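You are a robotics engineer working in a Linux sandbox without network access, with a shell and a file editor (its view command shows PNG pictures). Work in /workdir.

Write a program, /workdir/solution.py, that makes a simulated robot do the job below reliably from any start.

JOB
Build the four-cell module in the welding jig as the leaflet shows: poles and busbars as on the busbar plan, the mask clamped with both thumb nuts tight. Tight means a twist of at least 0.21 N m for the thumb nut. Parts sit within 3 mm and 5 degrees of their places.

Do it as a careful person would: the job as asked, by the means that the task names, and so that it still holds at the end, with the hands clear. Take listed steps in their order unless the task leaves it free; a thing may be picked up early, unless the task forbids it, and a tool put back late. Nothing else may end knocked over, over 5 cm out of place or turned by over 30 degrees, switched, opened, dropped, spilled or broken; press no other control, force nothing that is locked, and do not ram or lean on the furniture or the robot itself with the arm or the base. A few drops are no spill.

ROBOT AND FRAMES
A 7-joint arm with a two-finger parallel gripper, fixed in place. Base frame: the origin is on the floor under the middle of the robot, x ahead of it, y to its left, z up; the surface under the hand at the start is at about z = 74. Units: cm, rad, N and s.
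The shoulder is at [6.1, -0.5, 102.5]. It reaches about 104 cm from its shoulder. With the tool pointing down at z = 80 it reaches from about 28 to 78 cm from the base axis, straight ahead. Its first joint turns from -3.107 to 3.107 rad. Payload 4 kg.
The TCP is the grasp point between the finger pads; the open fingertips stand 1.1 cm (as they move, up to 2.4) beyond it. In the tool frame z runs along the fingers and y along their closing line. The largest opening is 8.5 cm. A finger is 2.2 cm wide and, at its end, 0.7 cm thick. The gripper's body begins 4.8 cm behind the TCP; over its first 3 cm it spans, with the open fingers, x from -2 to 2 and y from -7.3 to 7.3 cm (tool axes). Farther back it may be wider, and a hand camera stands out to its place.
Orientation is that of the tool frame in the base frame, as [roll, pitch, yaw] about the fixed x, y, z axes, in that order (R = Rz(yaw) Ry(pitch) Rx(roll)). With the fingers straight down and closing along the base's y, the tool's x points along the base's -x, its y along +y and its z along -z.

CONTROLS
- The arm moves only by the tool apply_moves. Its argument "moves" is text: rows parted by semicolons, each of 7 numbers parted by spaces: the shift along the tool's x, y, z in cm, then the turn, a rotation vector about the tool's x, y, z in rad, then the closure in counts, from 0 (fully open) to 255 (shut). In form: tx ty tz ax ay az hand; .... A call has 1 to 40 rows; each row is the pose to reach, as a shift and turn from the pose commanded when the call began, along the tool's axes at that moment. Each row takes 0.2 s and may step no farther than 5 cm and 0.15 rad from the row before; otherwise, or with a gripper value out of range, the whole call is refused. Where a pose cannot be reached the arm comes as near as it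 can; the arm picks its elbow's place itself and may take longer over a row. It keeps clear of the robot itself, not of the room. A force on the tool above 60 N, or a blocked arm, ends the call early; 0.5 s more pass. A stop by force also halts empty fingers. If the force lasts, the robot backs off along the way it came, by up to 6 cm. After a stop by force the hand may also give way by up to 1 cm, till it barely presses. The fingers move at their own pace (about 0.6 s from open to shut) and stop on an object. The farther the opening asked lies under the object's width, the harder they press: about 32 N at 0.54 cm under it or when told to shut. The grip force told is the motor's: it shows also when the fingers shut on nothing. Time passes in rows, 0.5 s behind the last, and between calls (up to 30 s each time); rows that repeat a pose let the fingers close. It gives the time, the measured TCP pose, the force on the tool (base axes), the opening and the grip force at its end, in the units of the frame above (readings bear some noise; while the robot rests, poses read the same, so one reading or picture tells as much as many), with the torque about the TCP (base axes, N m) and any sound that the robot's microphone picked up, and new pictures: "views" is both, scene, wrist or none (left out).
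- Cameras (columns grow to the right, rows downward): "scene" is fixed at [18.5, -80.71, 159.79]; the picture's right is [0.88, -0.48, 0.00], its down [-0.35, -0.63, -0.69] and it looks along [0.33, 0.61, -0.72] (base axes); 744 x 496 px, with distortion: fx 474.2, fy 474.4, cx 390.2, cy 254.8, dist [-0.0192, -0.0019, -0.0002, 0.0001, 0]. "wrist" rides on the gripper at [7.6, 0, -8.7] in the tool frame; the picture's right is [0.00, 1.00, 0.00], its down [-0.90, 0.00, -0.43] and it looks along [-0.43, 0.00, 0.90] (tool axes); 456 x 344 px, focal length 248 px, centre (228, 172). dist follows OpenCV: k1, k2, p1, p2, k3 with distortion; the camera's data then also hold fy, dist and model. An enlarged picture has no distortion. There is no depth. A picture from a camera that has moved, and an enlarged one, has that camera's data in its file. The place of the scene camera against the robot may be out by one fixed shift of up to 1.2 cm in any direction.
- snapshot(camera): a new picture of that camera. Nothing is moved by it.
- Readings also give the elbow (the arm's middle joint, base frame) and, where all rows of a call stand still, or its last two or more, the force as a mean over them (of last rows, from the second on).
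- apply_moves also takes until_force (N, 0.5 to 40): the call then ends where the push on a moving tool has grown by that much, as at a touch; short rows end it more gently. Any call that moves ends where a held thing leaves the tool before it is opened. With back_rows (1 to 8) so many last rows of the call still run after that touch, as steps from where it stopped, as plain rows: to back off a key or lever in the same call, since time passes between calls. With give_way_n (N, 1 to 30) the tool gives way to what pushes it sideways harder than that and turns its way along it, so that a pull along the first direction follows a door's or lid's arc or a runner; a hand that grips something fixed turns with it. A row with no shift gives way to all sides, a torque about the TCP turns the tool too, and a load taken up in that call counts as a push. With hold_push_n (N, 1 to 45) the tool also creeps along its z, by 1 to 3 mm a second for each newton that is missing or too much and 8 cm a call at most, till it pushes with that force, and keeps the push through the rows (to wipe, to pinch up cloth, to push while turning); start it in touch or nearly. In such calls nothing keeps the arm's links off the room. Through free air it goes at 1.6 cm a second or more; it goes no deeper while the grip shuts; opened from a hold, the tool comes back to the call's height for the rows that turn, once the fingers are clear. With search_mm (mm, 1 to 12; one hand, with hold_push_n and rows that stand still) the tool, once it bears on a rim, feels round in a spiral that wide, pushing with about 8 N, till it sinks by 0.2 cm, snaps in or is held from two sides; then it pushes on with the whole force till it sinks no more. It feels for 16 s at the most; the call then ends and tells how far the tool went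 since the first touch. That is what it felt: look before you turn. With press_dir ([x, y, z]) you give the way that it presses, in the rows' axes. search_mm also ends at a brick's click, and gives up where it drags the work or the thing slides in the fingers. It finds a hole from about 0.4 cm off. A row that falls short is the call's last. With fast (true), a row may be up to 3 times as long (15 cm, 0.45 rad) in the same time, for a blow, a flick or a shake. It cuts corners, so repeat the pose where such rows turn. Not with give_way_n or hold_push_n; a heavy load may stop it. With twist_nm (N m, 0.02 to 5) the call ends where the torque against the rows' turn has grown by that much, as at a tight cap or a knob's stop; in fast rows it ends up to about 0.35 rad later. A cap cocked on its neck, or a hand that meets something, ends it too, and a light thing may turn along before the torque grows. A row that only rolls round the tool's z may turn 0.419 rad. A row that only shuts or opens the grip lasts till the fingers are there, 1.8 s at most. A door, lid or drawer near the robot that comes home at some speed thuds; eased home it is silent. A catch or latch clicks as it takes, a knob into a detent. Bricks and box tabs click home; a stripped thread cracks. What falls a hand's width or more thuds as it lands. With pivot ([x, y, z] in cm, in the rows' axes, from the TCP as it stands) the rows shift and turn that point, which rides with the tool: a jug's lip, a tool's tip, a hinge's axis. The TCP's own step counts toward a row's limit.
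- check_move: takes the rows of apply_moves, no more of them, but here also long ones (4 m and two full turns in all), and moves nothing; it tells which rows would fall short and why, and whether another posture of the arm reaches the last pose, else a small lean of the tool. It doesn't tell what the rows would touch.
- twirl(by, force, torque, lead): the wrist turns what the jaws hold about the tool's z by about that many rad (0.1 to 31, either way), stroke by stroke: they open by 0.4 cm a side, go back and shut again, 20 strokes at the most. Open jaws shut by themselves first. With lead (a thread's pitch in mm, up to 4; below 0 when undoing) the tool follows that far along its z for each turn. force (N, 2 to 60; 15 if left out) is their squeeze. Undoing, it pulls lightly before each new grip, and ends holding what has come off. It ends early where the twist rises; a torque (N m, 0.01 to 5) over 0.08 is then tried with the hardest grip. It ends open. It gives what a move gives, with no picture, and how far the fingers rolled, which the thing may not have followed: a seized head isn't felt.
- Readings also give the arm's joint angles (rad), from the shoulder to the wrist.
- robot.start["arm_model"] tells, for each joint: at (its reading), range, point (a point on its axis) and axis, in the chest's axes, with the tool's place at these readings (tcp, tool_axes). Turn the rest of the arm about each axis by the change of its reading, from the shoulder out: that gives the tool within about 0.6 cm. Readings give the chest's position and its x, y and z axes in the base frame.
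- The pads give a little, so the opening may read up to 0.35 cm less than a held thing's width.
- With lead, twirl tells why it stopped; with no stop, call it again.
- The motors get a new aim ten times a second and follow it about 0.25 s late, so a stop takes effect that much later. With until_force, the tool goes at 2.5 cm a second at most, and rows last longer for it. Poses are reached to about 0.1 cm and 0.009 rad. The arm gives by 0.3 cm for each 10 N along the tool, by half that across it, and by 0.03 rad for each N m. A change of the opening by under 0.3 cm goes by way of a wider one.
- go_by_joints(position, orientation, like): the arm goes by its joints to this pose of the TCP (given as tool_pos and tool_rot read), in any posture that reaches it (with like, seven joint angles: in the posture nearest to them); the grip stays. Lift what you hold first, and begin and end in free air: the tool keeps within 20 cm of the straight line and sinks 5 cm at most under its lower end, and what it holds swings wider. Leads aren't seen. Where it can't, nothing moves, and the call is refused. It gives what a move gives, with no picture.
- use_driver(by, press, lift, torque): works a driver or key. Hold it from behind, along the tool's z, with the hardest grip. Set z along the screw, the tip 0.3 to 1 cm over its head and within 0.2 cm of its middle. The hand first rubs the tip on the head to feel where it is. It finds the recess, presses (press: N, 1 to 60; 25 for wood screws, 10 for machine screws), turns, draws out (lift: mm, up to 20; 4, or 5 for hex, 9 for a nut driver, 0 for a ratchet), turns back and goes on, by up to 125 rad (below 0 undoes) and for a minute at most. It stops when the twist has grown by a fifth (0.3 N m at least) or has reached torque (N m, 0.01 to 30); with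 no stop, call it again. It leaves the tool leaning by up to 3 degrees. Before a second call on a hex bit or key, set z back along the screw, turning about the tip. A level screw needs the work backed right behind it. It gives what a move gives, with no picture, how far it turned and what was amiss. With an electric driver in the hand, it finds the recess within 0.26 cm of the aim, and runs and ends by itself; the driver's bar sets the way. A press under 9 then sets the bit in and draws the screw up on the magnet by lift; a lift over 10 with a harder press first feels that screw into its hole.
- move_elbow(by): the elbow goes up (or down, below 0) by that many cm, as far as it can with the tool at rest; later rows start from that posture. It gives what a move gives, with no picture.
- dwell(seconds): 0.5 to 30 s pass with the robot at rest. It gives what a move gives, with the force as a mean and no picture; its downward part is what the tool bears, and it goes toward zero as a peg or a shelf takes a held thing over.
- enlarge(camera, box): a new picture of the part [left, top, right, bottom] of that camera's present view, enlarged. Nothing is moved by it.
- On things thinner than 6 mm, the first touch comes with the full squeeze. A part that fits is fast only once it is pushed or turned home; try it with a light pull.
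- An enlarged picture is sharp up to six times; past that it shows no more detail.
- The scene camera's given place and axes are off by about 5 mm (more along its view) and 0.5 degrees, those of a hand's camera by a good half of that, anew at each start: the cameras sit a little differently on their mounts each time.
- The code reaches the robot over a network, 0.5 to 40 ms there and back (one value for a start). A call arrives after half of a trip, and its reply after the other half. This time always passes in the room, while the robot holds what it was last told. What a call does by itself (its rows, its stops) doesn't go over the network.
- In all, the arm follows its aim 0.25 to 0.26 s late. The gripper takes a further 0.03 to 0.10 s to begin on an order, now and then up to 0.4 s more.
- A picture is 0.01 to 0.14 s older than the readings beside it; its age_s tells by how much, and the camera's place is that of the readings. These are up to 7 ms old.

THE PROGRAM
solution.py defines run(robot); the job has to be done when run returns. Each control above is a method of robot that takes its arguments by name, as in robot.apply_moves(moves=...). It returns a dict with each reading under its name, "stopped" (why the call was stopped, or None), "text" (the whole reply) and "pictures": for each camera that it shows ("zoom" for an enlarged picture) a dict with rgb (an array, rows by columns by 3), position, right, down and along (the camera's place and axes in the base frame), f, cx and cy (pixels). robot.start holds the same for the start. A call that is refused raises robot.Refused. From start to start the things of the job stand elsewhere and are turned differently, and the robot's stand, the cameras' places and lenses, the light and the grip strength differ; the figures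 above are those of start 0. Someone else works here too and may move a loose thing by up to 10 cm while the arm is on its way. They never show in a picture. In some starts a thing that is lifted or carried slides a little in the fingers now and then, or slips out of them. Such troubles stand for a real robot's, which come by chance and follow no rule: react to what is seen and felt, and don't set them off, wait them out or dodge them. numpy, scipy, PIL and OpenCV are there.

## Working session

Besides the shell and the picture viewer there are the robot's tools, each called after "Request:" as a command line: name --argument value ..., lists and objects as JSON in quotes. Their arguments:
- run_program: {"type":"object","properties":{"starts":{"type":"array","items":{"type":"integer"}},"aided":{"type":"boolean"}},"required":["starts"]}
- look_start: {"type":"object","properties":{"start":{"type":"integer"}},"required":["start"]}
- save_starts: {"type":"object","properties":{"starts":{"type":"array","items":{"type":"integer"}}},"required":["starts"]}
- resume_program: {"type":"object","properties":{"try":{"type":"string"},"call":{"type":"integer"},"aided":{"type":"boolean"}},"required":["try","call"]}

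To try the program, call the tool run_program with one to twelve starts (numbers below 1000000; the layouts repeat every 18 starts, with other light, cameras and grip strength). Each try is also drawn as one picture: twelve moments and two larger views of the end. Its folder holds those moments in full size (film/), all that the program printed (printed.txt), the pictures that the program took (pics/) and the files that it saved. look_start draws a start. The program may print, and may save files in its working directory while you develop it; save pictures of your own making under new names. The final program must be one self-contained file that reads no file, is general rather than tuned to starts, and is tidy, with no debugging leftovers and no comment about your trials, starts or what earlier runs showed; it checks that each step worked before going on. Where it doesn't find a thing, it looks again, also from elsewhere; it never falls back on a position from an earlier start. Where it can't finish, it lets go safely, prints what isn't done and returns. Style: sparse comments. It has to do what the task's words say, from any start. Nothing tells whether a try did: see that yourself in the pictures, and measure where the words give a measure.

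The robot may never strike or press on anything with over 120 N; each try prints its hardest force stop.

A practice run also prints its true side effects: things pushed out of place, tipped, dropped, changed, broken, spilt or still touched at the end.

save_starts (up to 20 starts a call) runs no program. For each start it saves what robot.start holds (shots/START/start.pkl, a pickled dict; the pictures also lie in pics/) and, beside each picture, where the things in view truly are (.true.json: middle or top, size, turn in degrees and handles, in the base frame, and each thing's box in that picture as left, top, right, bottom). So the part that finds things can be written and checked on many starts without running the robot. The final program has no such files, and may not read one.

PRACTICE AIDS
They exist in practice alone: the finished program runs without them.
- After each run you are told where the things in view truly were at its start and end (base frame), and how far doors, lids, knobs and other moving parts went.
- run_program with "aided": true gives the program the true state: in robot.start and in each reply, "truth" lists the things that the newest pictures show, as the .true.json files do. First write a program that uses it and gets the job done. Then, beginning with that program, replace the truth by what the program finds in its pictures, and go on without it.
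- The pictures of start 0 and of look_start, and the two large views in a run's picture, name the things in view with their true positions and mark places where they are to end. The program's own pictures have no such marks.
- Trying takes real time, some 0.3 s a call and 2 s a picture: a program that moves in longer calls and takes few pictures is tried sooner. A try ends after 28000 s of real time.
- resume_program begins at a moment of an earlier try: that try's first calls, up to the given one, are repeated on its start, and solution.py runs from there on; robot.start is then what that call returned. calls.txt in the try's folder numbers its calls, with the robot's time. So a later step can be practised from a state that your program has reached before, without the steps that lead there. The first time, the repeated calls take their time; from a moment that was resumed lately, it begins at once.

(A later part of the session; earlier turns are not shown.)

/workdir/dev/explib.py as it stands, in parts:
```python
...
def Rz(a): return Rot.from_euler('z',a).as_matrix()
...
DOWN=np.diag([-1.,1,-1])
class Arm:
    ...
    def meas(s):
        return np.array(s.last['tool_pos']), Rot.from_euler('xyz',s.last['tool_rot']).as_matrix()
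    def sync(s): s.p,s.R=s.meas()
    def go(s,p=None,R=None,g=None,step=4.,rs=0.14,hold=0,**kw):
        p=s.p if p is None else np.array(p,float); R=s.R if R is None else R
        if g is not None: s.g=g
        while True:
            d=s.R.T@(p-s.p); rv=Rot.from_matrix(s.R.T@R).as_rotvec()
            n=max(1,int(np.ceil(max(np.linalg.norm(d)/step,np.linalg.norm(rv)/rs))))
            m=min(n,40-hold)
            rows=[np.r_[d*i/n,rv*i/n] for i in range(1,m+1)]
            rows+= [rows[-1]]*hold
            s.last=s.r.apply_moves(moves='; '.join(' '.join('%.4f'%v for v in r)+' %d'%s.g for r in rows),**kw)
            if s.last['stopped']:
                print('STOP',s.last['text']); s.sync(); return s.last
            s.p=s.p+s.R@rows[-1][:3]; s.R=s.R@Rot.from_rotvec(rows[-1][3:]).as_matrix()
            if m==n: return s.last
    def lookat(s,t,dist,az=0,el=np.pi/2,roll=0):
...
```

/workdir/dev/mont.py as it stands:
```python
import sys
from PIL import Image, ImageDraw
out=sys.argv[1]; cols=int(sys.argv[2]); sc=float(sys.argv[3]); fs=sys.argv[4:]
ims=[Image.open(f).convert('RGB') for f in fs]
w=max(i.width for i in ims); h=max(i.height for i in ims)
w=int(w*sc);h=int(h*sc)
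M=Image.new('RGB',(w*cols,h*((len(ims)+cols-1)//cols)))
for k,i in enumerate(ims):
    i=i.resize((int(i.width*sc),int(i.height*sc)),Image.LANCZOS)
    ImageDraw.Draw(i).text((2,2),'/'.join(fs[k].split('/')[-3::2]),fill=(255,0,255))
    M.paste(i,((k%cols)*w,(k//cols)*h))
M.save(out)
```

View /tmp/a.png

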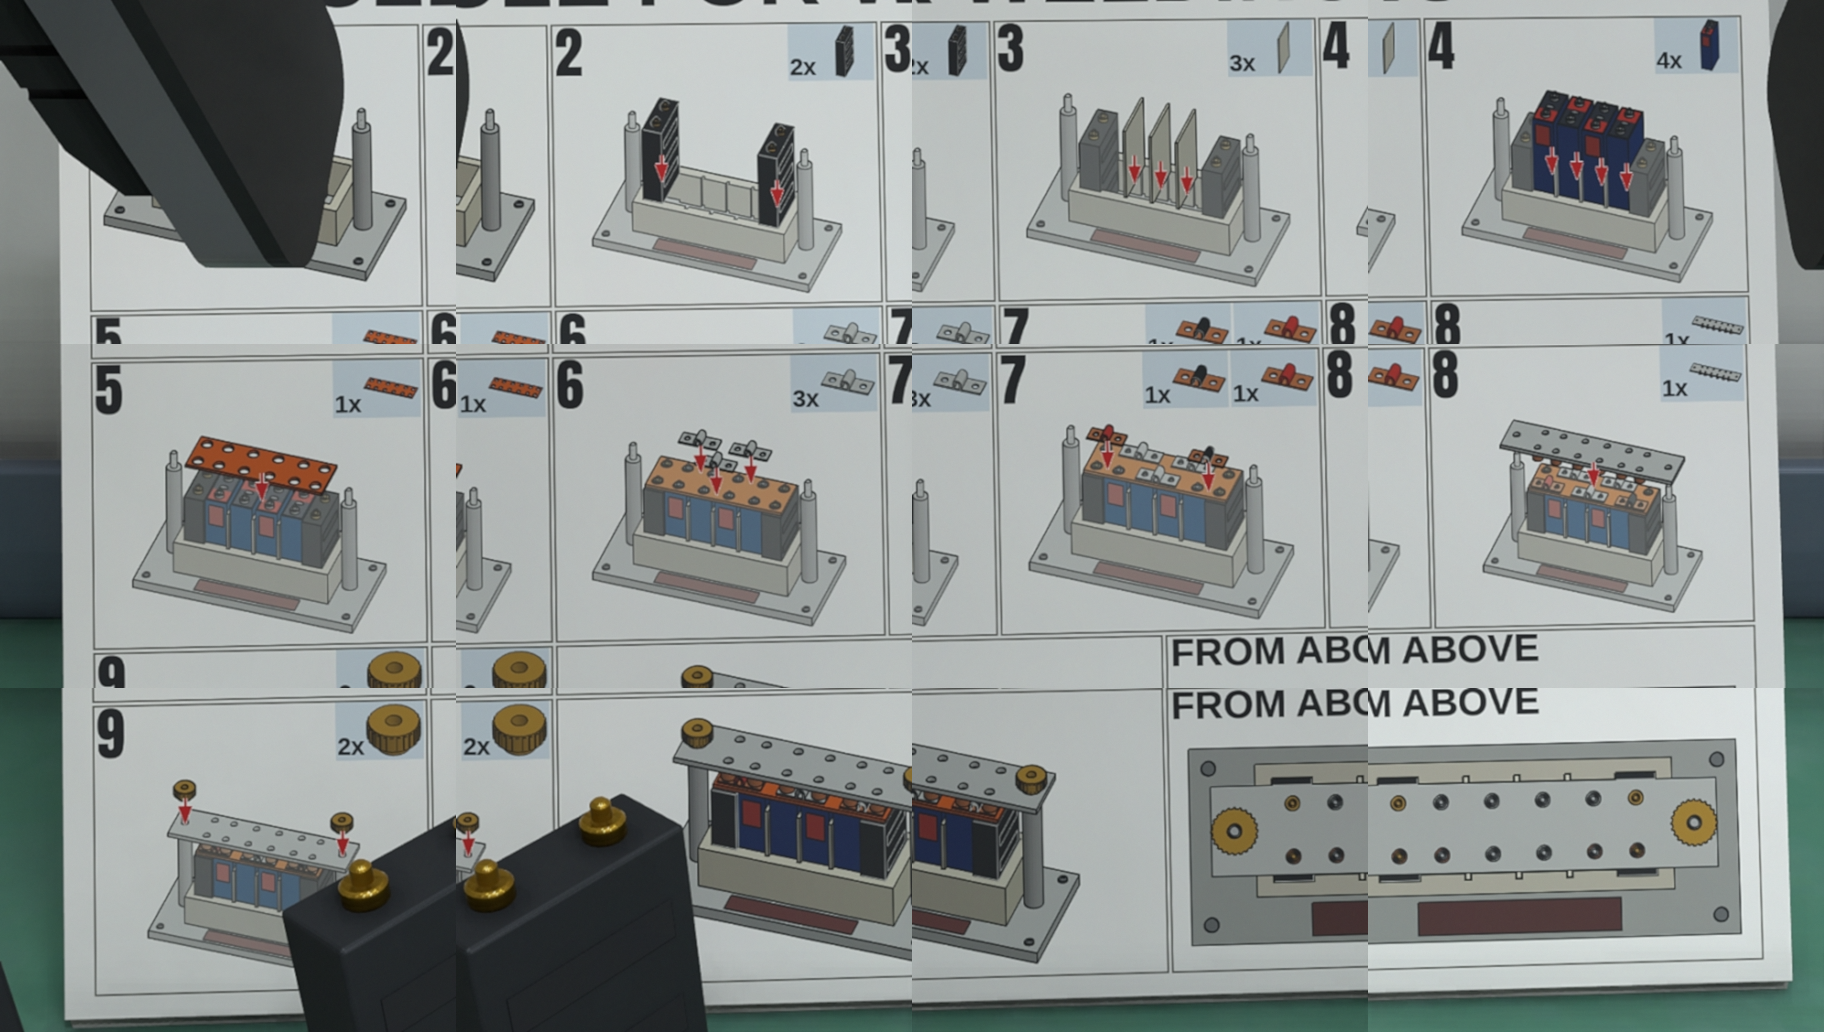

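View /workdir/runs/002_start0/pics/006_zoom.png

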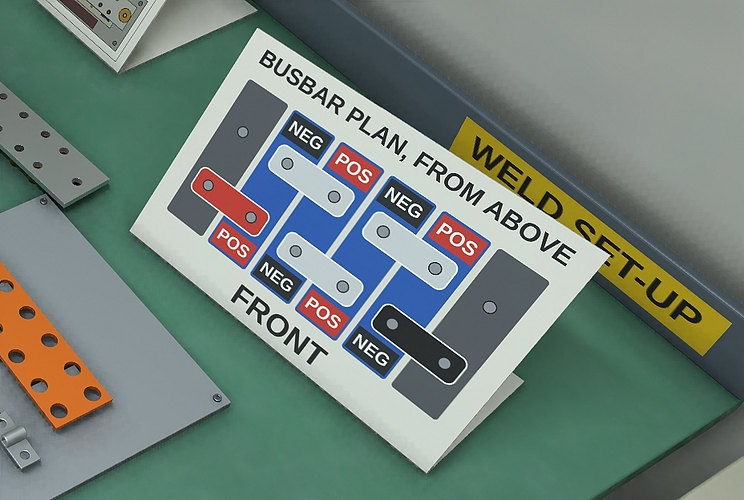

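Request:
save_starts --starts '[19,24,28,34,1000,1001]'

```text
shots/19: start.pkl, pics/000_scene.true.json, pics/000_wrist.true.json
shots/24: start.pkl, pics/000_scene.true.json, pics/000_wrist.true.json
shots/28: start.pkl, pics/000_scene.true.json, pics/000_wrist.true.json
shots/34: start.pkl, pics/000_scene.true.json, pics/000_wrist.true.json
shots/1000: start.pkl, pics/000_scene.true.json, pics/000_wrist.true.json
shots/1001: start.pkl, pics/000_scene.true.json, pics/000_wrist.true.json
```

```bash
cd /workdir; python3 -c "
import json,pickle,numpy as np
from scipy.spatial.transform import Rotation as Rot
for i in [1,19,6,24,10,28,1000,16,34,11,1001]:
    s=pickle.load(open(f'shots/{i}/start.pkl','rb'))
    R=Rot.from_euler('xyz',s['tool_rot']).as_matrix(); w=s['pictures']['wrist']
    print('---',i,s['tool_pos'],s['pictures']['scene']['position'],(R.T@(w['position']-s['tool_pos'])).round(2),(R.T@w['along']).round(4),(R.T@w['right']).round(4))
    T=json.load(open(f'shots/{i}/pics/000_scene.true.json'))['things']
    print('; '.join(f\"{t['name'].replace('flat ','').replace(' busbar','').replace('insulating ','').replace('welding ','')[:5]} {t['centre'][0]:.1f},{t['centre'][1]:.1f},{t['centre'][2]} y{t['yaw']:.0f}\"+(f\" t{t['tilt']}\" if t['tilt'] else '') for t in T if t['tilt']>2 or 'cover' in t['name'] or 'thumb' in t['name']))
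T=json.load(open(f'shots/1/pics/000_scene.true.json'))['things']
print([t for t in T if 'thumb' in t['name'] or t['tilt']>2])
"
cat dev/explib.py > solution.py; cat >> solution.py <<'E'
def proj(pic,P):
    d=np.array(P)-pic['position']; z=d@pic['along']
    return np.array([d@pic['right']/z*pic['f']+pic['cx'], d@pic['down']/z*pic['f']+pic['cy']]),z
def run(robot):
    a=Arm(robot)
    def shot(t,dist,size,az=0,el=np.pi/2):
        a.lookat(t,dist,az,el)
        h=size/dist*248/2
        robot.enlarge(camera='wrist',box=[int(228-h),int(172-h*.75),int(228+h),int(172+h*.75)])
    shot([47,-6.4,86],22,9)
    shot([47,-6.4,84],24,11,az=0.6,el=0.6)
    a.go([50,-10,105],DOWN)
    shot([60,-7,78],28,28)
    shot([60,-1,78],28,12)
    shot([60,-1,78],28,12,el=1.0)
    shot([60,3,87],22,8,el=0.7)
    a.go([50,-30,105],DOWN)
    shot([51,-29,76],20,10)
    shot([51,-29,76],22,10,el=0.75)
    shot([51,-29,76],22,10,az=1.57,el=0.6)
    a.go([50,-30,105],DOWN)
    shot([59.5,-36.5,76],22,19)
    shot([72.6,-14.2,76],28,26)
    shot([72.6,-22,75],22,10,az=1.0,el=0.7)
    a.go([50,-20,105],DOWN)
    shot([43,-18,75],20,8,el=1.2)
    a.go([50,-10,105],DOWN)
    shot([64.5,18,80],30,20,el=1.0)
    shot([76.7,25.6,86],22,9,el=1.3)
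E
```

```text
--- 1 [30.11, -32.01, 110.65] [ 19.62 -75.08 165.27] [ 7.6   0.02 -8.6 ] [-4.304e-01  6.000e-04  9.026e-01] [ 1.1e-03  1.0e+00 -3.0e-04]
cover 59.5,-41.5,76.0 y-90; link 51.8,-33.9,75.8 y-90 t34; mask 72.3,-40.9,75.6 y72 t8; thumb 41.4,-53.5,74.8 y-11
--- 19 [48.29, -1.41, 105.66] [ -7.7  -71.64 148.  ] [ 7.63 -0.05 -8.66] [-4.298e-01 -2.000e-04  9.030e-01] [-3.e-04  1.e+00 -0.e+00]
cover 59.5,-41.5,76.0 y-90; link 51.8,-33.9,75.8 y-90 t34; mask 72.3,-40.9,75.6 y72 t8
--- 6 [27.15, -26.03, 113.22] [  -4.58 -148.14  189.03] [ 7.67 -0.04 -8.63] [-0.4309 -0.001   0.9024] [6.0e-04 1.0e+00 1.3e-03]
cell 50.6,42.0,75.3 y56 t90; end p 61.8,43.7,75.2 y-8 t90; cover 54.5,-36.5,76.0 y-90; link 46.0,-28.6,75.7 y-99 t90
--- 24 [51.39, 17.59, 110.21] [  4.68 -67.54 166.1 ] [ 7.62 -0.01 -8.65] [-4.301e-01  9.000e-04  9.028e-01] [ 3.e-04  1.e+00 -9.e-04]
cell 50.6,42.0,75.3 y56 t90; end p 61.8,43.8,75.2 y-8 t90; cover 54.5,-36.5,76.0 y-90; link 46.0,-28.6,75.7 y-99 t90
--- 10 [39.04, -24.27, 113.22] [ 22.72  45.25 162.34] [ 7.67  0.   -8.62] [-0.4299  0.0016  0.9029] [-2.0e-04  1.0e+00 -1.9e-03]
cell 51.0,6.3,76.1 y4 t94; cover 59.5,-36.5,76.0 y-90; link 51.1,-29.5,75.7 y-91 t90; black 46.2,-35.7,75.7 y-96 t90; mask 73.1,-35.6,75.5 y113 t7
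--- 28 [39.71, 24.07, 110.1] [ -12.28 -119.5   216.  ] [ 7.66 -0.04 -8.66] [-4.306e-01 -6.000e-04  9.025e-01] [-7.e-04  1.e+00  3.e-04]
cell 51.0,6.3,76.1 y4 t94; cover 59.5,-36.5,76.0 y-90; link 51.1,-29.5,75.7 y-91 t90; black 46.2,-35.7,75.7 y-96 t90; mask 73.1,-35.6,75.5 y113 t7
--- 1000 [37.93, -25.98, 110.94] [ 12.34  31.76 167.36] [ 7.66 -0.03 -8.6 ] [-0.4292 -0.002   0.9032] [-0.0017  1.      0.0014]
cell 51.0,6.3,76.1 y4 t94; cover 59.5,-36.5,76.0 y-90; link 51.1,-29.5,75.7 y-91 t90; black 46.2,-35.7,75.7 y-96 t90; mask 73.1,-35.6,75.5 y113 t7
--- 16 [45.84, -3.7, 108.94] [ 29.75 -67.08 162.2 ] [ 7.61  0.01 -8.64] [-4.315e-01 -5.000e-04  9.021e-01] [-3.e-04  1.e+00  5.e-04]
cell 77.0,34.8,75.3 y-156 t90; end p 43.0,46.9,75.2 y-40 t90; cover 59.4,-31.0,76.0 y-89; red e 46.7,-25.0,75.8 y-78 t40
--- 34 [47.94, -12.36, 109.18] [ -40.45 -113.98  182.47] [ 7.67 -0.04 -8.61] [-4.309e-01  1.000e-04  9.024e-01] [0.0022 1.     0.001 ]
cell 77.0,34.8,75.3 y-156 t90; end p 43.0,46.9,75.2 y-40 t90; cover 59.4,-31.0,76.0 y-89; red e 46.7,-25.0,75.8 y-78 t40
--- 11 [38.92, -15.66, 110.76] [  2.04  47.25 170.93] [ 7.66  0.01 -8.67] [-0.4295  0.001   0.9031] [-2.0e-04  1.0e+00 -1.1e-03]
cover 59.5,-36.5,76.0 y-90
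--- 1001 [45.48, -6.74, 110.27] [  9.81 -75.41 154.86] [ 7.59  0.04 -8.64] [-4.306e-01  4.000e-04  9.025e-01] [ 6.e-04  1.e+00 -2.e-04]
cover 59.5,-36.5,76.0 y-90
[{'name': 'link busbar', 'centre': [51.8, -33.9, 75.8], 'size': [4.7, 1.8, 1.2], 'yaw': -90.0, 'tilt': 34, 'foot_top_z': [74.8, 76.8], 'box': [401, 332, 419, 354]}, {'name': 'welding mask', 'centre': [72.3, -40.9, 75.6], 'size': [24.4, 5.4, 1.9], 'yaw': 72.0, 'tilt': 8, 'foot_top_z': [73.7, 77.4], 'box': [473, 277, 541, 371]}, {'name': 'thumb nut', 'centre': [41.4, -53.5, 74.8], 'size': [2.8, 2.8, 1.7], 'yaw': -11.0, 'tilt': 0, 'foot_top_z': [74.0, 75.7], 'box': [415, 441, 431, 459]}]
```

Request:
run_program --starts '[0]'

```text
start 0: the program ran to its end; ended at 42 s after 35 calls; force stops 0; side effects: none; picture: runs/006_start0/film.png
truly, at the start (base frame, cm): flat cell middle [41.8, 20.8, 80.0], turned 146.0 degrees; flat cell middle [69.7, 3.5, 80.0], turned -121.0 degrees; flat cell middle [56.7, 43.2, 80.0], turned -114.0 degrees; flat cell middle [47.0, -6.4, 80.0], turned 125.0 degrees; end plate middle [76.7, 25.6, 80.0], turned -41.0 degrees; end plate middle [78.7, 14.0, 80.0], turned 51.0 degrees; separator middle [64.5, 22.7, 79.7], turned -90.0 degrees; separator middle [64.5, 18.9, 79.7], turned -90.0 degrees; separator middle [64.5, 15.1, 79.7], turned -90.0 degrees; insulating cover middle [59.5, -36.5, 76.0], turned -90.0 degrees; link busbar middle [53.5, -29.0, 76.4], turned -90.0 degrees; link busbar middle [53.6, -36.3, 76.4], turned -99.0 degrees; link busbar middle [53.5, -44.0, 76.4], turned -90.0 degrees; red end busbar middle [48.5, -29.0, 76.4], turned -90.0 degrees; black end busbar middle [48.5, -36.5, 76.4], turned -90.0 degrees; welding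 mask middle [72.6, -14.2, 74.9], turned -84.0 degrees
truly, at the end (base frame, cm): flat cell middle [41.8, 20.8, 80.0], turned 146.0 degrees; flat cell middle [69.7, 3.5, 80.0], turned -121.0 degrees; flat cell middle [56.7, 43.2, 80.0], turned -114.0 degrees; flat cell middle [47.0, -6.4, 80.0], turned 125.0 degrees; end plate middle [76.7, 25.6, 80.0], turned -41.0 degrees; end plate middle [78.7, 14.0, 80.0], turned 51.0 degrees; separator middle [64.5, 22.7, 79.7], turned -90.0 degrees; separator middle [64.5, 18.9, 79.7], turned -90.0 degrees; separator middle [64.5, 15.1, 79.7], turned -90.0 degrees; insulating cover middle [59.5, -36.5, 76.0], turned -90.0 degrees; link busbar middle [53.5, -29.0, 76.4], turned -90.0 degrees; link busbar middle [53.6, -36.3, 76.4], turned -99.0 degrees; link busbar middle [53.5, -44.0, 76.4], turned -90.0 degrees; red end busbar middle [48.5, -29.0, 76.4], turned -90.0 degrees; black end busbar middle [48.5, -36.5, 76.4], turned -90.0 degrees; welding mask middle [72.6, -14.2, 74.9], turned -84.0 degrees
```

```bash
cd /workdir; d=$(ls -d runs/* | tail -1); python3 dev/mont.py /tmp/a.png 4 1 $d/pics/*zoom.png
```

```text
(no output)
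```

View /tmp/a.png

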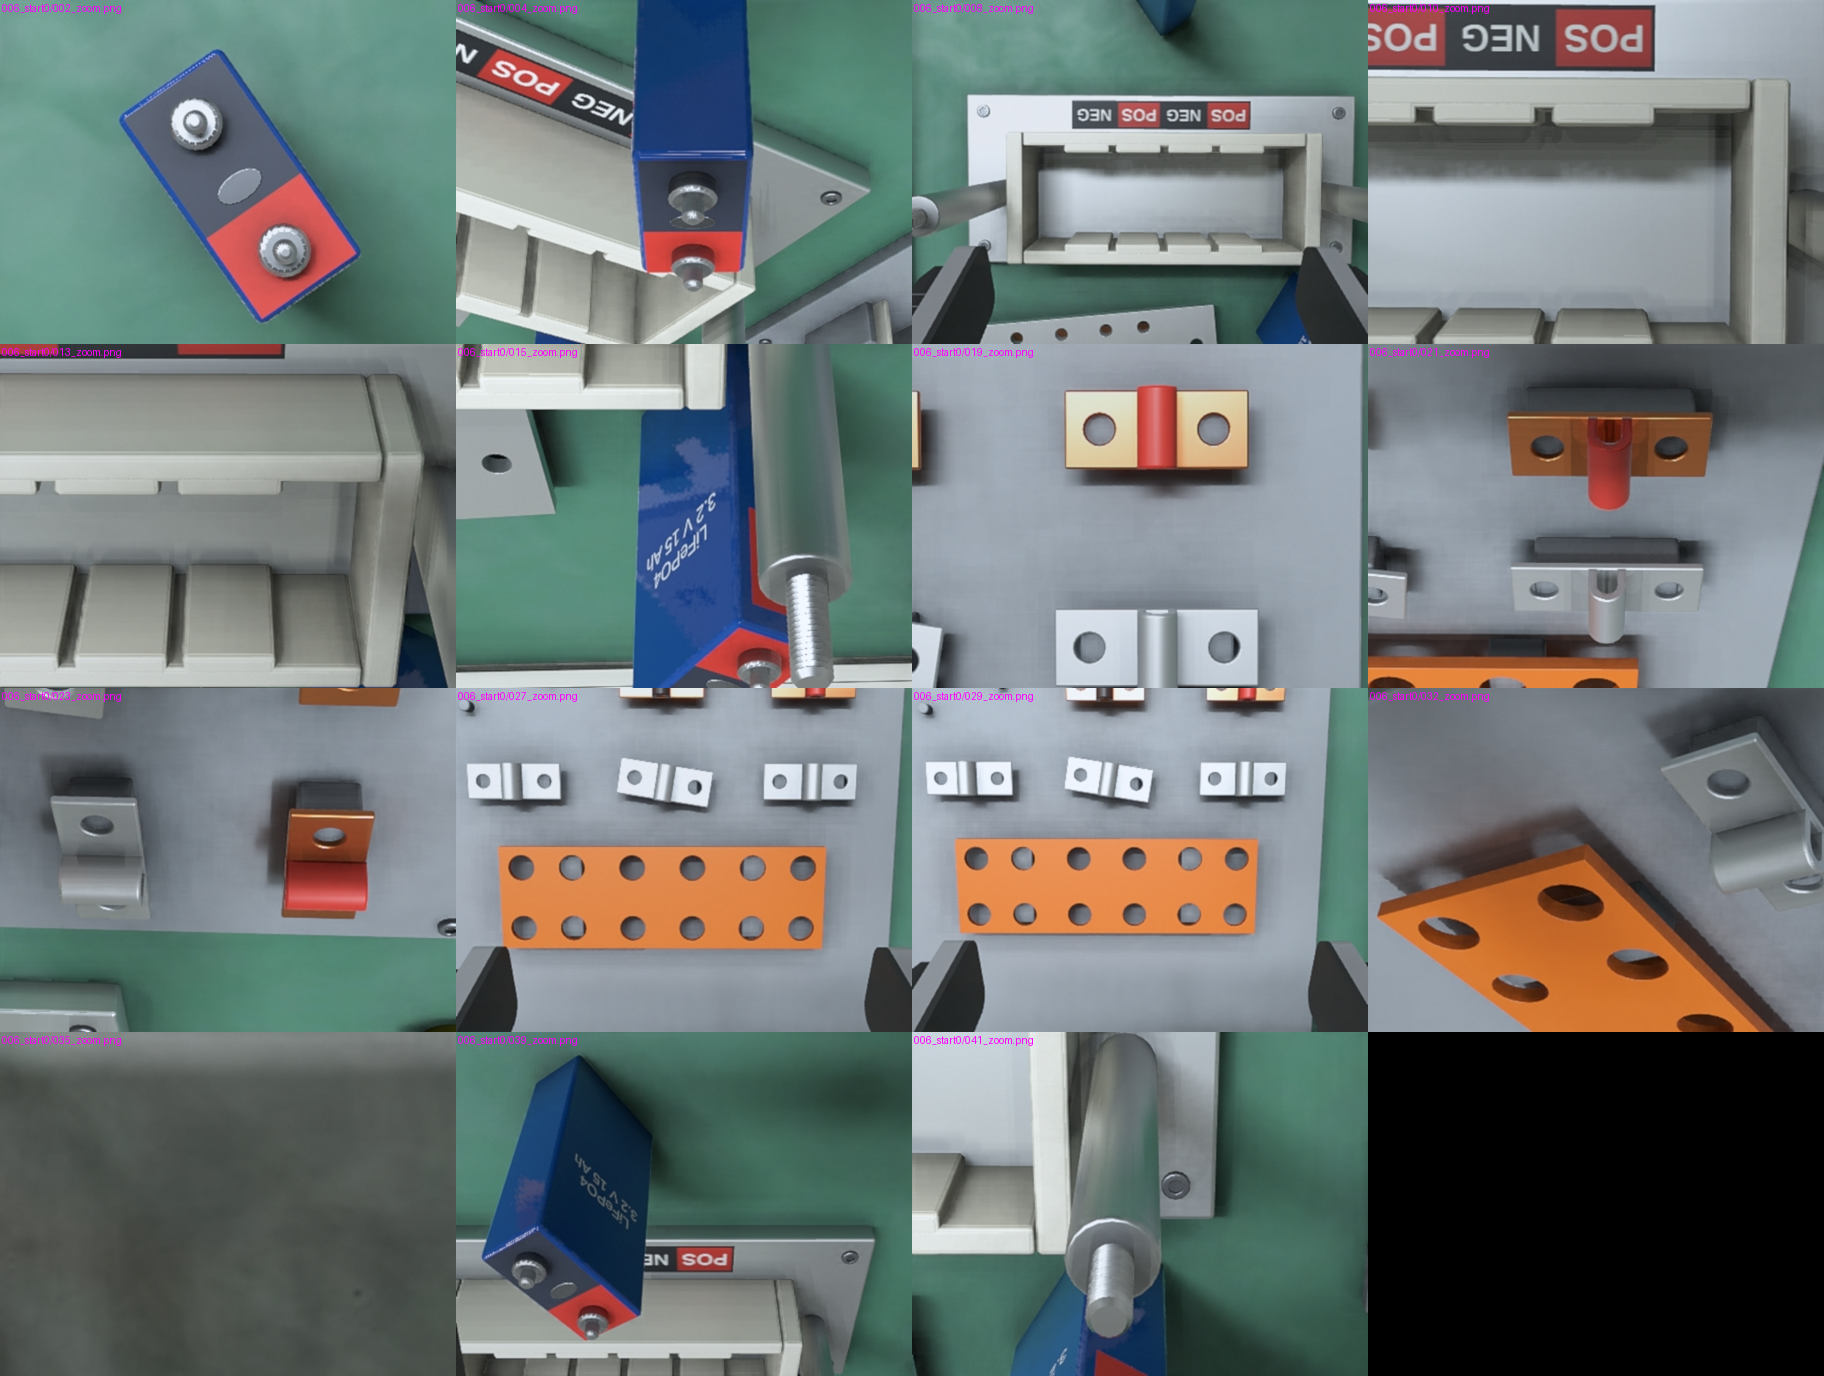

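```bash
cd /workdir; python3 - <<'E'
import re
s=open('dev/explib.py').read()
s=s.replace("            if m==n: return s.last","""            mp,mR=s.meas()
            if np.linalg.norm(mp-s.p)>0.5 or Rot.from_matrix(mR.T@s.R).magnitude()>0.03:
                print('SHORT',p,s.last['text']); s.sync(); return s.last
            if m==n: return s.last""")
open('dev/explib.py','w').write(s)
E
cat dev/explib.py > solution.py; cat >> solution.py <<'E'
import time
def run(robot):
    a=Arm(robot)
    def rep(tag):
        mp,mR=a.meas()
        print(tag,'e',(mp-a.p).round(2),(Rot.from_matrix(mR@a.R.T).as_rotvec()*1000).round(0),'q',a.last['joint angles'],a.last['elbow'],a.last.get("joints allow a turn about the tool's z of"),'t',a.last['t'])
    t0=time.time()
    a.go([55,-7,105],DOWN); rep('0')
    for k in range(1,7):
        a.go(R=Rz(k*1.0)@DOWN); rep(k)
    a.go(R=Rz(4)@DOWN);a.go(R=Rz(np.pi)@DOWN); rep('pi')
    for i in range(2):
        a.last=robot.dwell(seconds=1); rep('dw')
    for d in (0.02,0.02,0.05,-0.05,-0.02,-0.02):
        a.go(a.p+[d,d,d],hold=1); rep(d)
    for p in ([40,40,100],[70,20,100],[35,-45,95],[27,10,100],[55,-7,105]):
        a.go(p); rep(p)
    print(time.time()-t0)
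    print(robot.check_move(moves='40 0 0 0 0 0 0; 0 0 0 0 0 3 0')['text'])
    print(robot.check_move(moves='10 0 0 0 0 0 0'))
    for g in (50,100,150,200,230,255,0):
        a.go(g=g,hold=3); print(g,a.last['width'],a.last['grasp_force'])
    t0=time.time(); robot.snapshot(camera='wrist'); print(time.time()-t0)
    t0=time.time(); robot.enlarge(camera='wrist',box=[0,0,228,172]); print(time.time()-t0)
    t0=time.time(); robot.enlarge(camera='wrist',box=[0,0,76,57]); print(time.time()-t0)
    t0=time.time(); robot.snapshot(camera='scene'); print(time.time()-t0)
    a.go(a.p+[35,0,0]); rep('far')
    a.go(a.p+[-1,0,0]); rep('back')
E
```

```text
(no output)
```

Request:
run_program --starts '[0]'

```text
start 0: the program ran to its end; ended at 62 s after 37 calls; force stops 0; side effects: none; picture: runs/007_start0/film.png
truly, at the start (base frame, cm): flat cell middle [41.8, 20.8, 80.0], turned 146.0 degrees; flat cell middle [69.7, 3.5, 80.0], turned -121.0 degrees; flat cell middle [56.7, 43.2, 80.0], turned -114.0 degrees; flat cell middle [47.0, -6.4, 80.0], turned 125.0 degrees; end plate middle [76.7, 25.6, 80.0], turned -41.0 degrees; end plate middle [78.7, 14.0, 80.0], turned 51.0 degrees; separator middle [64.5, 22.7, 79.7], turned -90.0 degrees; separator middle [64.5, 18.9, 79.7], turned -90.0 degrees; separator middle [64.5, 15.1, 79.7], turned -90.0 degrees; insulating cover middle [59.5, -36.5, 76.0], turned -90.0 degrees; link busbar middle [53.5, -29.0, 76.4], turned -90.0 degrees; link busbar middle [53.6, -36.3, 76.4], turned -99.0 degrees; link busbar middle [53.5, -44.0, 76.4], turned -90.0 degrees; red end busbar middle [48.5, -29.0, 76.4], turned -90.0 degrees; black end busbar middle [48.5, -36.5, 76.4], turned -90.0 degrees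; welding mask middle [72.6, -14.2, 74.9], turned -84.0 degrees
truly, at the end (base frame, cm): flat cell middle [41.8, 20.8, 80.0], turned 146.0 degrees; flat cell middle [69.7, 3.5, 80.0], turned -121.0 degrees; flat cell middle [56.7, 43.2, 80.0], turned -114.0 degrees; flat cell middle [47.0, -6.4, 80.0], turned 125.0 degrees; end plate middle [76.7, 25.6, 80.0], turned -41.0 degrees; end plate middle [78.7, 14.0, 80.0], turned 51.0 degrees; separator middle [64.5, 22.7, 79.7], turned -90.0 degrees; separator middle [64.5, 18.9, 79.7], turned -90.0 degrees; separator middle [64.5, 15.1, 79.7], turned -90.0 degrees; insulating cover middle [59.5, -36.5, 76.0], turned -90.0 degrees; link busbar middle [53.5, -29.0, 76.4], turned -90.0 degrees; link busbar middle [53.6, -36.3, 76.4], turned -99.0 degrees; link busbar middle [53.5, -44.0, 76.4], turned -90.0 degrees; red end busbar middle [48.5, -29.0, 76.4], turned -90.0 degrees; black end busbar middle [48.5, -36.5, 76.4], turned -90.0 degrees; welding mask middle [72.6, -14.2, 74.9], turned -84.0 degrees
 0.106] [24.21, -4.37, 140.3] [4.014, -3.665] t 25.4
-0.05 e [-0.   -0.08 -0.01] [ 4. -2.  1.] q [-0.215, 0.457, -0.112, 1.253, 0.047, 1.433, 0.108] [23.95, -4.79, 140.22] [4.014, -3.665] t 26.4
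-0.02 e [ 0.03 -0.05  0.02] [ 4. -2.  1.] q [-0.215, 0.457, -0.112, 1.253, 0.047, 1.433, 0.108] [23.95, -4.79, 140.22] [4.014, -3.665] t 27.3
-0.02 e [ 0.06  0.01 -0.08] [4. 0. 1.] q [-0.215, 0.457, -0.112, 1.257, 0.047, 1.429, 0.108] [23.82, -4.64, 140.11] [4.014, -3.665] t 28.2
[40, 40, 100] e [ 0.07 -0.33  0.  ] [ 2. -0.  0.] q [0.702, 0.562, -0.278, 1.262, 0.15, 1.335, -0.972] [23.63, 14.21, 138.19] [2.967, -4.538] t 32.1
[70, 20, 100] e [-0.04 -0.02  0.  ] [ 2. -0.  0.] q [0.278, 1.056, -0.182, 0.278, 0.161, 1.812, -0.33] [41.27, 9.52, 123.3] [2.793, -3.316] t 35.5
[35, -45, 95] e [-0.02  0.02  0.07] [ 6. -2.  0.] q [-1.089, 0.62, -0.154, 1.311, 0.091, 1.223, 0.932] [16.65, -21.75, 136.76] [4.712, -2.793] t 40.1
[27, 10, 100] e [ 0.05 -0.05  0.11] [ 2.  2. -2.] q [-0.557, -0.171, -0.824, 2.108, -0.14, 1.155, -0.206] [-1.21, 3.76, 143.71] [0.524, -3.316] t 44.1
[55, -7, 105] e [ 0.14  0.25 -0.08] [ 2. -0.  0.] q [-0.511, 0.538, -0.663, 1.239, 0.321, 1.47, -0.113] [24.04, -10.97, 138.63] [3.316, -3.665] t 47.2
29.646788120269775
would fall short: row 1, 2 (row 1: joint 4, 6 at its end (1 is at the shoulder); short by 24.0 cm and 0.0 rad; another posture of the arm reaches the last pose)
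{'stopped': None, 'text': 'every row is in reach', 'every row is in reach': '', 'pictures': {}}
50 6.85 0.0
100 5.23 0.1
150 3.53 0.1
200 1.87 0.1
230 0.81 0.1
255 0.0 26.0
0 8.51 0.1
1.0345168113708496
0.777820348739624
0.572070837020874
1.3610897064208984
SHORT [ 90.  -7. 105.] t: 61.1
tool_pos: [71.07, -6.86, 104.95]
tool_rot: [-3.14, 0.0, 0.0]
ft_force: [0.8, 0.4, 0.2]
moment: [-0.02, -0.02, 0.02]
width: 8.51
grasp_force: 0.1
joint angles: [-0.119, 1.084, -0.517, 0.061, 0.501, 2.004, 0.086]
elbow: [42.54, -5.05, 122.51]
out of reach, approached as far as the arm can: row 5 (row 5: joint 4, 6 at its end (1 is at the shoulder); short by 3.3 cm and 0.0 rad)
joints allow a turn about the tool's z of: [3.142, -2.967]
chest position: [-0.01, 0.02, 102.48]
chest axes: [[1.0, 0.0, 0.0], [0.0, 1.0, 0.0], [0.0, 0.0, 1.0]]
far e [0. 0. 0.] [0. 0. 0.] q [-0.119, 1.084, -0.517, 0.061, 0.501, 2.004, 0.086] [42.54, -5.05, 122.51] [3.142, -2.967] t 61.1
back e [ 0.08  0.08 -0.03] [-1.  0.  0.] q [-0.178, 0.993, -0.545, 0.295, 0.475, 1.89, 0.017] [40.45, -6.78, 125.65] [3.142, -2.967] t 62.0
```

```bash
cd /workdir; head -22 runs/007_start0/printed.txt
```

```text
0 e [-0.08  0.14 -0.15] [-2.  5. -0.] q [0.18, 0.476, 0.536, 1.276, -0.236, 1.454, -2.806] [25.44, 2.95, 139.85] [0.873, -6.283] t 1.2
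1 e [-0.04 -0.1  -0.03] [-1.  2. -0.] q [0.049, 0.457, 0.323, 1.267, -0.141, 1.442, -1.88] [24.83, 0.32, 139.98] [1.92, -5.76] t 3.3
2 e [-0.04 -0.07 -0.03] [4. 4. 1.] q [-0.079, 0.452, 0.115, 1.26, -0.054, 1.435, -0.951] [24.24, -1.89, 140.24] [2.269, -4.887] t 5.5
3 e [-0.02 -0.04  0.  ] [6. 1. 2.] q [-0.202, 0.457, -0.089, 1.255, 0.035, 1.433, -0.023] [24.08, -4.3, 140.33] [3.316, -3.84] t 7.6
4 e [-0.04 -0.03 -0.04] [-0. -0.  2.] q [-0.321, 0.473, -0.297, 1.251, 0.134, 1.436, 0.897] [23.55, -6.46, 140.01] [4.887, -2.793] t 9.7
5 e [-0.07 -0.06  0.05] [ 2. -0.  1.] q [-0.463, 0.51, -0.546, 1.243, 0.255, 1.459, 1.803] [23.81, -9.59, 139.26] [5.76, -1.92] t 11.9
6 e [-0.02 -0.05 -0.01] [ 5. -2.  6.] q [-0.576, 0.56, -0.778, 1.241, 0.38, 1.484, 2.712] [23.74, -12.5, 138.29] [6.283, -0.873] t 14.0
pi e [ 0.07 -0.01  0.05] [ 4. -2. -2.] q [-0.213, 0.457, -0.112, 1.253, 0.045, 1.433, 0.106] [24.1, -4.27, 140.31] [4.014, -3.665] t 19.5
dw e [ 0.07 -0.03  0.03] [ 4. -2.  1.] q [-0.215, 0.457, -0.112, 1.253, 0.047, 1.433, 0.108] [24.1, -4.27, 140.31] None t 21.1
dw e [ 0.07 -0.03  0.03] [ 4. -2.  1.] q [-0.215, 0.457, -0.112, 1.253, 0.047, 1.433, 0.108] [24.1, -4.27, 140.31] None t 22.6
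0.02 e [ 0.05 -0.05  0.01] [ 4. -2.  1.] q [-0.215, 0.457, -0.112, 1.253, 0.047, 1.433, 0.108] [24.1, -4.27, 140.31] [4.014, -3.665] t 23.5
0.02 e [ 0.03 -0.07 -0.01] [ 4. -2.  1.] q [-0.215, 0.457, -0.112, 1.253, 0.047, 1.433, 0.108] [24.1, -4.27, 140.31] [4.014, -3.665] t 24.5
0.05 e [ 0.01 -0.03 -0.04] [ 4. -2.  1.] q [-0.213, 0.459, -0.112, 1.251, 0.047, 1.433, 0.106] [24.21, -4.37, 140.3] [4.014, -3.665] t 25.4
-0.05 e [-0.   -0.08 -0.01] [ 4. -2.  1.] q [-0.215, 0.457, -0.112, 1.253, 0.047, 1.433, 0.108] [23.95, -4.79, 140.22] [4.014, -3.665] t 26.4
-0.02 e [ 0.03 -0.05  0.02] [ 4. -2.  1.] q [-0.215, 0.457, -0.112, 1.253, 0.047, 1.433, 0.108] [23.95, -4.79, 140.22] [4.014, -3.665] t 27.3
-0.02 e [ 0.06  0.01 -0.08] [4. 0. 1.] q [-0.215, 0.457, -0.112, 1.257, 0.047, 1.429, 0.108] [23.82, -4.64, 140.11] [4.014, -3.665] t 28.2
[40, 40, 100] e [ 0.07 -0.33  0.  ] [ 2. -0.  0.] q [0.702, 0.562, -0.278, 1.262, 0.15, 1.335, -0.972] [23.63, 14.21, 138.19] [2.967, -4.538] t 32.1
[70, 20, 100] e [-0.04 -0.02  0.  ] [ 2. -0.  0.] q [0.278, 1.056, -0.182, 0.278, 0.161, 1.812, -0.33] [41.27, 9.52, 123.3] [2.793, -3.316] t 35.5
[35, -45, 95] e [-0.02  0.02  0.07] [ 6. -2.  0.] q [-1.089, 0.62, -0.154, 1.311, 0.091, 1.223, 0.932] [16.65, -21.75, 136.76] [4.712, -2.793] t 40.1
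[27, 10, 100] e [ 0.05 -0.05  0.11] [ 2.  2. -2.] q [-0.557, -0.171, -0.824, 2.108, -0.14, 1.155, -0.206] [-1.21, 3.76, 143.71] [0.524, -3.316] t 44.1
[55, -7, 105] e [ 0.14  0.25 -0.08] [ 2. -0.  0.] q [-0.511, 0.538, -0.663, 1.239, 0.321, 1.47, -0.113] [24.04, -10.97, 138.63] [3.316, -3.665] t 47.2
29.646788120269775
```

```bash
cd /workdir; cat dev/explib.py > solution.py; cat >> solution.py <<'E'
def run(robot):
    a=Arm(robot); out=[]
    a.go([55,-7,105],DOWN)
    a.go(R=Rz(1.57)@DOWN);a.go(R=Rz(np.pi)@DOWN)
    a.lookat([54.5,-7,74.8],30,az=np.pi)
    def shot(tag,box):
        r=robot.enlarge(camera='wrist',box=box)
        out.append((tag,a.p.copy(),a.R.copy(),{k:v for k,v in a.last.items() if k!='pictures'},r['pictures']['zoom']))
    box=[228-50,172-38,228+50,172+38]
    shot('s',box); shot('s',box)
    a.last=robot.dwell(seconds=1); shot('s',box)
    for d in [[0,.02,0]]*8+[[0,-.02,0]]*8+[[.02,0,0]]*8+[[-.02,0,0]]*8:
        a.go(a.p+d); shot('s',box)
    for d in [[0,5,0],[5,0,0],[0,-5,0],[-5,0,0],[0,0,5]]:
        a.go(a.p+d); a.go(a.p-d); shot('s',box)
        a.last=robot.dwell(seconds=.5); shot('s',box)
    pickle.dump(out,open('steps.pkl','wb'))
E
```

```text
(no output)
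```

Request:
run_program --starts '[0]'

```text
start 0: the program ran to its end; ended at 52 s after 97 calls; force stops 0; side effects: none; picture: runs/008_start0/film.png
truly, at the start (base frame, cm): flat cell middle [41.8, 20.8, 80.0], turned 146.0 degrees; flat cell middle [69.7, 3.5, 80.0], turned -121.0 degrees; flat cell middle [56.7, 43.2, 80.0], turned -114.0 degrees; flat cell middle [47.0, -6.4, 80.0], turned 125.0 degrees; end plate middle [76.7, 25.6, 80.0], turned -41.0 degrees; end plate middle [78.7, 14.0, 80.0], turned 51.0 degrees; separator middle [64.5, 22.7, 79.7], turned -90.0 degrees; separator middle [64.5, 18.9, 79.7], turned -90.0 degrees; separator middle [64.5, 15.1, 79.7], turned -90.0 degrees; insulating cover middle [59.5, -36.5, 76.0], turned -90.0 degrees; link busbar middle [53.5, -29.0, 76.4], turned -90.0 degrees; link busbar middle [53.6, -36.3, 76.4], turned -99.0 degrees; link busbar middle [53.5, -44.0, 76.4], turned -90.0 degrees; red end busbar middle [48.5, -29.0, 76.4], turned -90.0 degrees; black end busbar middle [48.5, -36.5, 76.4], turned -90.0 degrees; welding mask middle [72.6, -14.2, 74.9], turned -84.0 degrees
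truly, at the end (base frame, cm): flat cell middle [41.8, 20.8, 80.0], turned 146.0 degrees; flat cell middle [69.7, 3.5, 80.0], turned -121.0 degrees; flat cell middle [56.7, 43.2, 80.0], turned -114.0 degrees; flat cell middle [47.0, -6.4, 80.0], turned 125.0 degrees; end plate middle [76.7, 25.6, 80.0], turned -41.0 degrees; end plate middle [78.7, 14.0, 80.0], turned 51.0 degrees; separator middle [64.5, 22.7, 79.7], turned -90.0 degrees; separator middle [64.5, 18.9, 79.7], turned -90.0 degrees; separator middle [64.5, 15.1, 79.7], turned -90.0 degrees; insulating cover middle [59.5, -36.5, 76.0], turned -90.0 degrees; link busbar middle [53.5, -29.0, 76.4], turned -90.0 degrees; link busbar middle [53.6, -36.3, 76.4], turned -99.0 degrees; link busbar middle [53.5, -44.0, 76.4], turned -90.0 degrees; red end busbar middle [48.5, -29.0, 76.4], turned -90.0 degrees; black end busbar middle [48.5, -36.5, 76.4], turned -90.0 degrees; welding mask middle [72.6, -14.2, 74.9], turned -84.0 degrees
```

```bash
cd /workdir; d=$(ls -d runs/* | tail -1); ls $d; cat > /tmp/t.py <<E
import pickle,numpy as np,cv2
from scipy.spatial.transform import Rotation as Rot
o=pickle.load(open('$d/steps.pkl','rb'))
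def proj(pic,P):
    d=np.array(P)-pic['position']; z=d@pic['along']
    return np.array([d@pic['right']/z*pic['f']+pic['cx'], d@pic['down']/z*pic['f']+pic['cy']])
g=lambda p:cv2.cvtColor(p['rgb'],cv2.COLOR_RGB2GRAY).astype(np.float32)
g0=g(o[0][4]); P=np.array([54.5,-7,74.8]); u0=proj(o[0][4],P); s=300/o[0][4]['f']
cv2.imwrite('/tmp/a.png',g0)
def viatool(p,R,pic):
    q=dict(pic); q['position']=p+R@[7.64,0,-8.64]; q['along']=R@[-.4305,0,.9026]; q['right']=R@[0,1,0];q['down']=R@[-.9026,0,-.4305]; return proj(q,P)
mt=lambda l:(np.array(l['tool_pos']),Rot.from_euler('xyz',l['tool_rot']).as_matrix())
v0=viatool(*mt(o[0][3]),o[0][4]); c0=viatool(o[0][1],o[0][2],o[0][4])
mask=np.zeros(g0.shape,np.uint8); mask[135:210,60:400]=1
np.set_printoptions(suppress=True,precision=2)
for tag,p,R,l,pic in o:
    W=np.eye(2,3,dtype=np.float32)
    _,W=cv2.findTransformECC(g(pic),g0,W,cv2.MOTION_EUCLIDEAN,(3,100,1e-6),mask,5)
    Wi=cv2.invertAffineTransform(W)
    u=Wi@np.r_[u0,1]-u0
    print('img',u*s,'cam',(proj(pic,P)-u0)*s,'tool',(viatool(*mt(l),pic)-v0)*s,'cmd',(viatool(p,R,pic)-c0)*s)
E
python3 /tmp/t.py
```

```text
calls.txt
film
film.png
pics
printed.txt
solution.py
steps.pkl
img [ 0. -0.] cam [0. 0.] tool [0. 0.] cmd [0. 0.]
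img [-0.1   0.04] cam [-0.06  0.03] tool [0. 0.] cmd [0. 0.]
img [0.22 0.19] cam [0.3  0.14] tool [0.27 0.1 ] cmd [0. 0.]
img [0.19 0.22] cam [0.3  0.17] tool [0.27 0.1 ] cmd [0.2 0. ]
img [1.05 0.79] cam [1.14 0.89] tool [0.78 0.9 ] cmd [0.4 0. ]
img [1.1  0.63] cam [1.06 0.8 ] tool [0.87 0.99] cmd [0.6 0. ]
img [1.09 0.67] cam [1.06 0.83] tool [0.87 0.99] cmd [0.8 0. ]
img [1.08 0.66] cam [1.06 0.83] tool [0.87 0.99] cmd [1. 0.]
img [1.96 1.25] cam [1.94 1.17] tool [1.87 1.5 ] cmd [1.2 0. ]
img [1.93 1.1 ] cam [1.99 1.11] tool [1.77 1.69] cmd [1.4 0. ]
img [1.96 1.14] cam [1.96 1.14] tool [1.77 1.69] cmd [1.6 0. ]
img [1.97 1.14] cam [1.96 1.14] tool [1.77 1.69] cmd [1.4 0. ]
img [1.95 1.16] cam [1.96 1.14] tool [1.77 1.69] cmd [1.2 0. ]
img [1.38 2.15] cam [1.27 2.07] tool [1.27 2.5 ] cmd [1. 0.]
img [0.46 1.54] cam [0.3  1.31] tool [0.3  1.89] cmd [0.8 0. ]
img [1.41 2.2 ] cam [1.28 2.03] tool [1.47 2.5 ] cmd [0.6 0. ]
img [0.49 1.53] cam [0.36 1.51] tool [0.2  1.79] cmd [0.4 0. ]
img [0.45 1.62] cam [0.47 1.43] tool [0.06 1.79] cmd [0.2 0. ]
img [0.49 1.6 ] cam [0.47 1.4 ] tool [0.16 1.89] cmd [0. 0.]
img [0.49 1.59] cam [0.5 1.4] tool [0.16 1.79] cmd [0.  0.2][ WARN:0@0.669] global loadsave.cpp:1063 imwrite_ Unsupported depth image for selected encoder is fallbacked to CV_8U.
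Traceback (most recent call last):
  File "/tmp/t.py", line 18, in <module>
    _,W=cv2.findTransformECC(g(pic),g0,W,cv2.MOTION_EUCLIDEAN,(3,100,1e-6),mask,5)
        ~~~~~~~~~~~~~~~~~~~~^^^^^^^^^^^^^^^^^^^^^^^^^^^^^^^^^^^^^^^^^^^^^^^^^^^^^^
cv2.error: OpenCV(4.12.0) /io/opencv/modules/video/src/ecc.cpp:589: error: (-7:Iterations do not converge) The algorithm stopped before its convergence. The correlation is going to be minimized. Images may be uncorrelated or non-overlapped in function 'findTransformECC'
```

```bash
cd /workdir; sed -i 's/^    _,W=cv2.findTransformECC.*/    sh,_=cv2.phaseCorrelate(g(pic),g0); W[:,2]=sh; _,W=cv2.findTransformECC(g(pic),g0,W,cv2.MOTION_EUCLIDEAN,(3,100,1e-6),None,5)/' /tmp/t.py; python3 /tmp/t.py 2>&1 | tail -25
```

```text
img [-0.11  2.54] cam [-0.16  2.43] tool [-0.14  2.69] cmd [0.  0.4]
img [-0.02  2.48] cam [-0.03  2.43] tool [-0.04  2.59] cmd [0.  0.6]
img [-0.03  2.49] cam [-0.06  2.46] tool [-0.04  2.59] cmd [0.  0.8]
img [-0.03  2.51] cam [-0.06  2.46] tool [-0.04  2.59] cmd [0. 1.]
img [-0.04  2.51] cam [-0.06  2.46] tool [-0.04  2.59] cmd [0.  1.2]
img [-0.04  2.5 ] cam [-0.06  2.46] tool [-0.04  2.59] cmd [0.  1.4]
img [0.95 3.07] cam [0.87 3.21] tool [0.76 3.21] cmd [0.  1.6]
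img [0.89 2.98] cam [0.73 3.1 ] tool [0.66 3.3 ] cmd [0.  1.4]
img [0.83 3.01] cam [0.81 2.8 ] tool [0.56 3.19] cmd [0.  1.2]
img [0.84 3.01] cam [0.81 2.81] tool [0.56 3.19] cmd [0. 1.]
img [-0.1   2.41] cam [-0.08  2.57] tool [-0.4   2.79] cmd [0.  0.8]
img [0.46 1.63] cam [0.33 1.49] tool [0.36 1.89] cmd [0.  0.6]
img [0.42 1.64] cam [0.23 1.53] tool [0.36 1.89] cmd [0.  0.4]
img [0.42 1.61] cam [0.26 1.53] tool [0.36 1.89] cmd [0.  0.2]
img [0.42 1.62] cam [0.23 1.53] tool [0.36 1.89] cmd [0. 0.]
img [-0.12  2.73] cam [-0.64  2.65] tool [-0.16  3.19] cmd [0. 0.]
img [-0.48  2.61] cam [-0.76  2.56] tool [-0.54  2.99] cmd [0. 0.]
img [0.51 3.81] cam [0.23 3.8 ] tool [0.14 4.39] cmd [0. 0.]
img [0.66 3.65] cam [0.67 3.57] tool [0.54 4.04] cmd [0. 0.]
img [-0.89  1.56] cam [-0.78  1.65] tool [-1.7   1.93] cmd [0. 0.]
img [-0.9   1.65] cam [-1.08  1.72] tool [-1.17  2.03] cmd [0. 0.]
img [0.7  2.69] cam [0.63 2.64] tool [0.67 3.26] cmd [0. 0.]
img [0.58 2.6 ] cam [0.7 2.5] tool [0.49 2.94] cmd [0. 0.]
img [-0.99  1.66] cam [-0.99  1.75] tool [-1.28  1.83] cmd [0. 0.]
img [-1.07  1.73] cam [-1.07  1.88] tool [-1.21  1.83] cmd [0. 0.]
```

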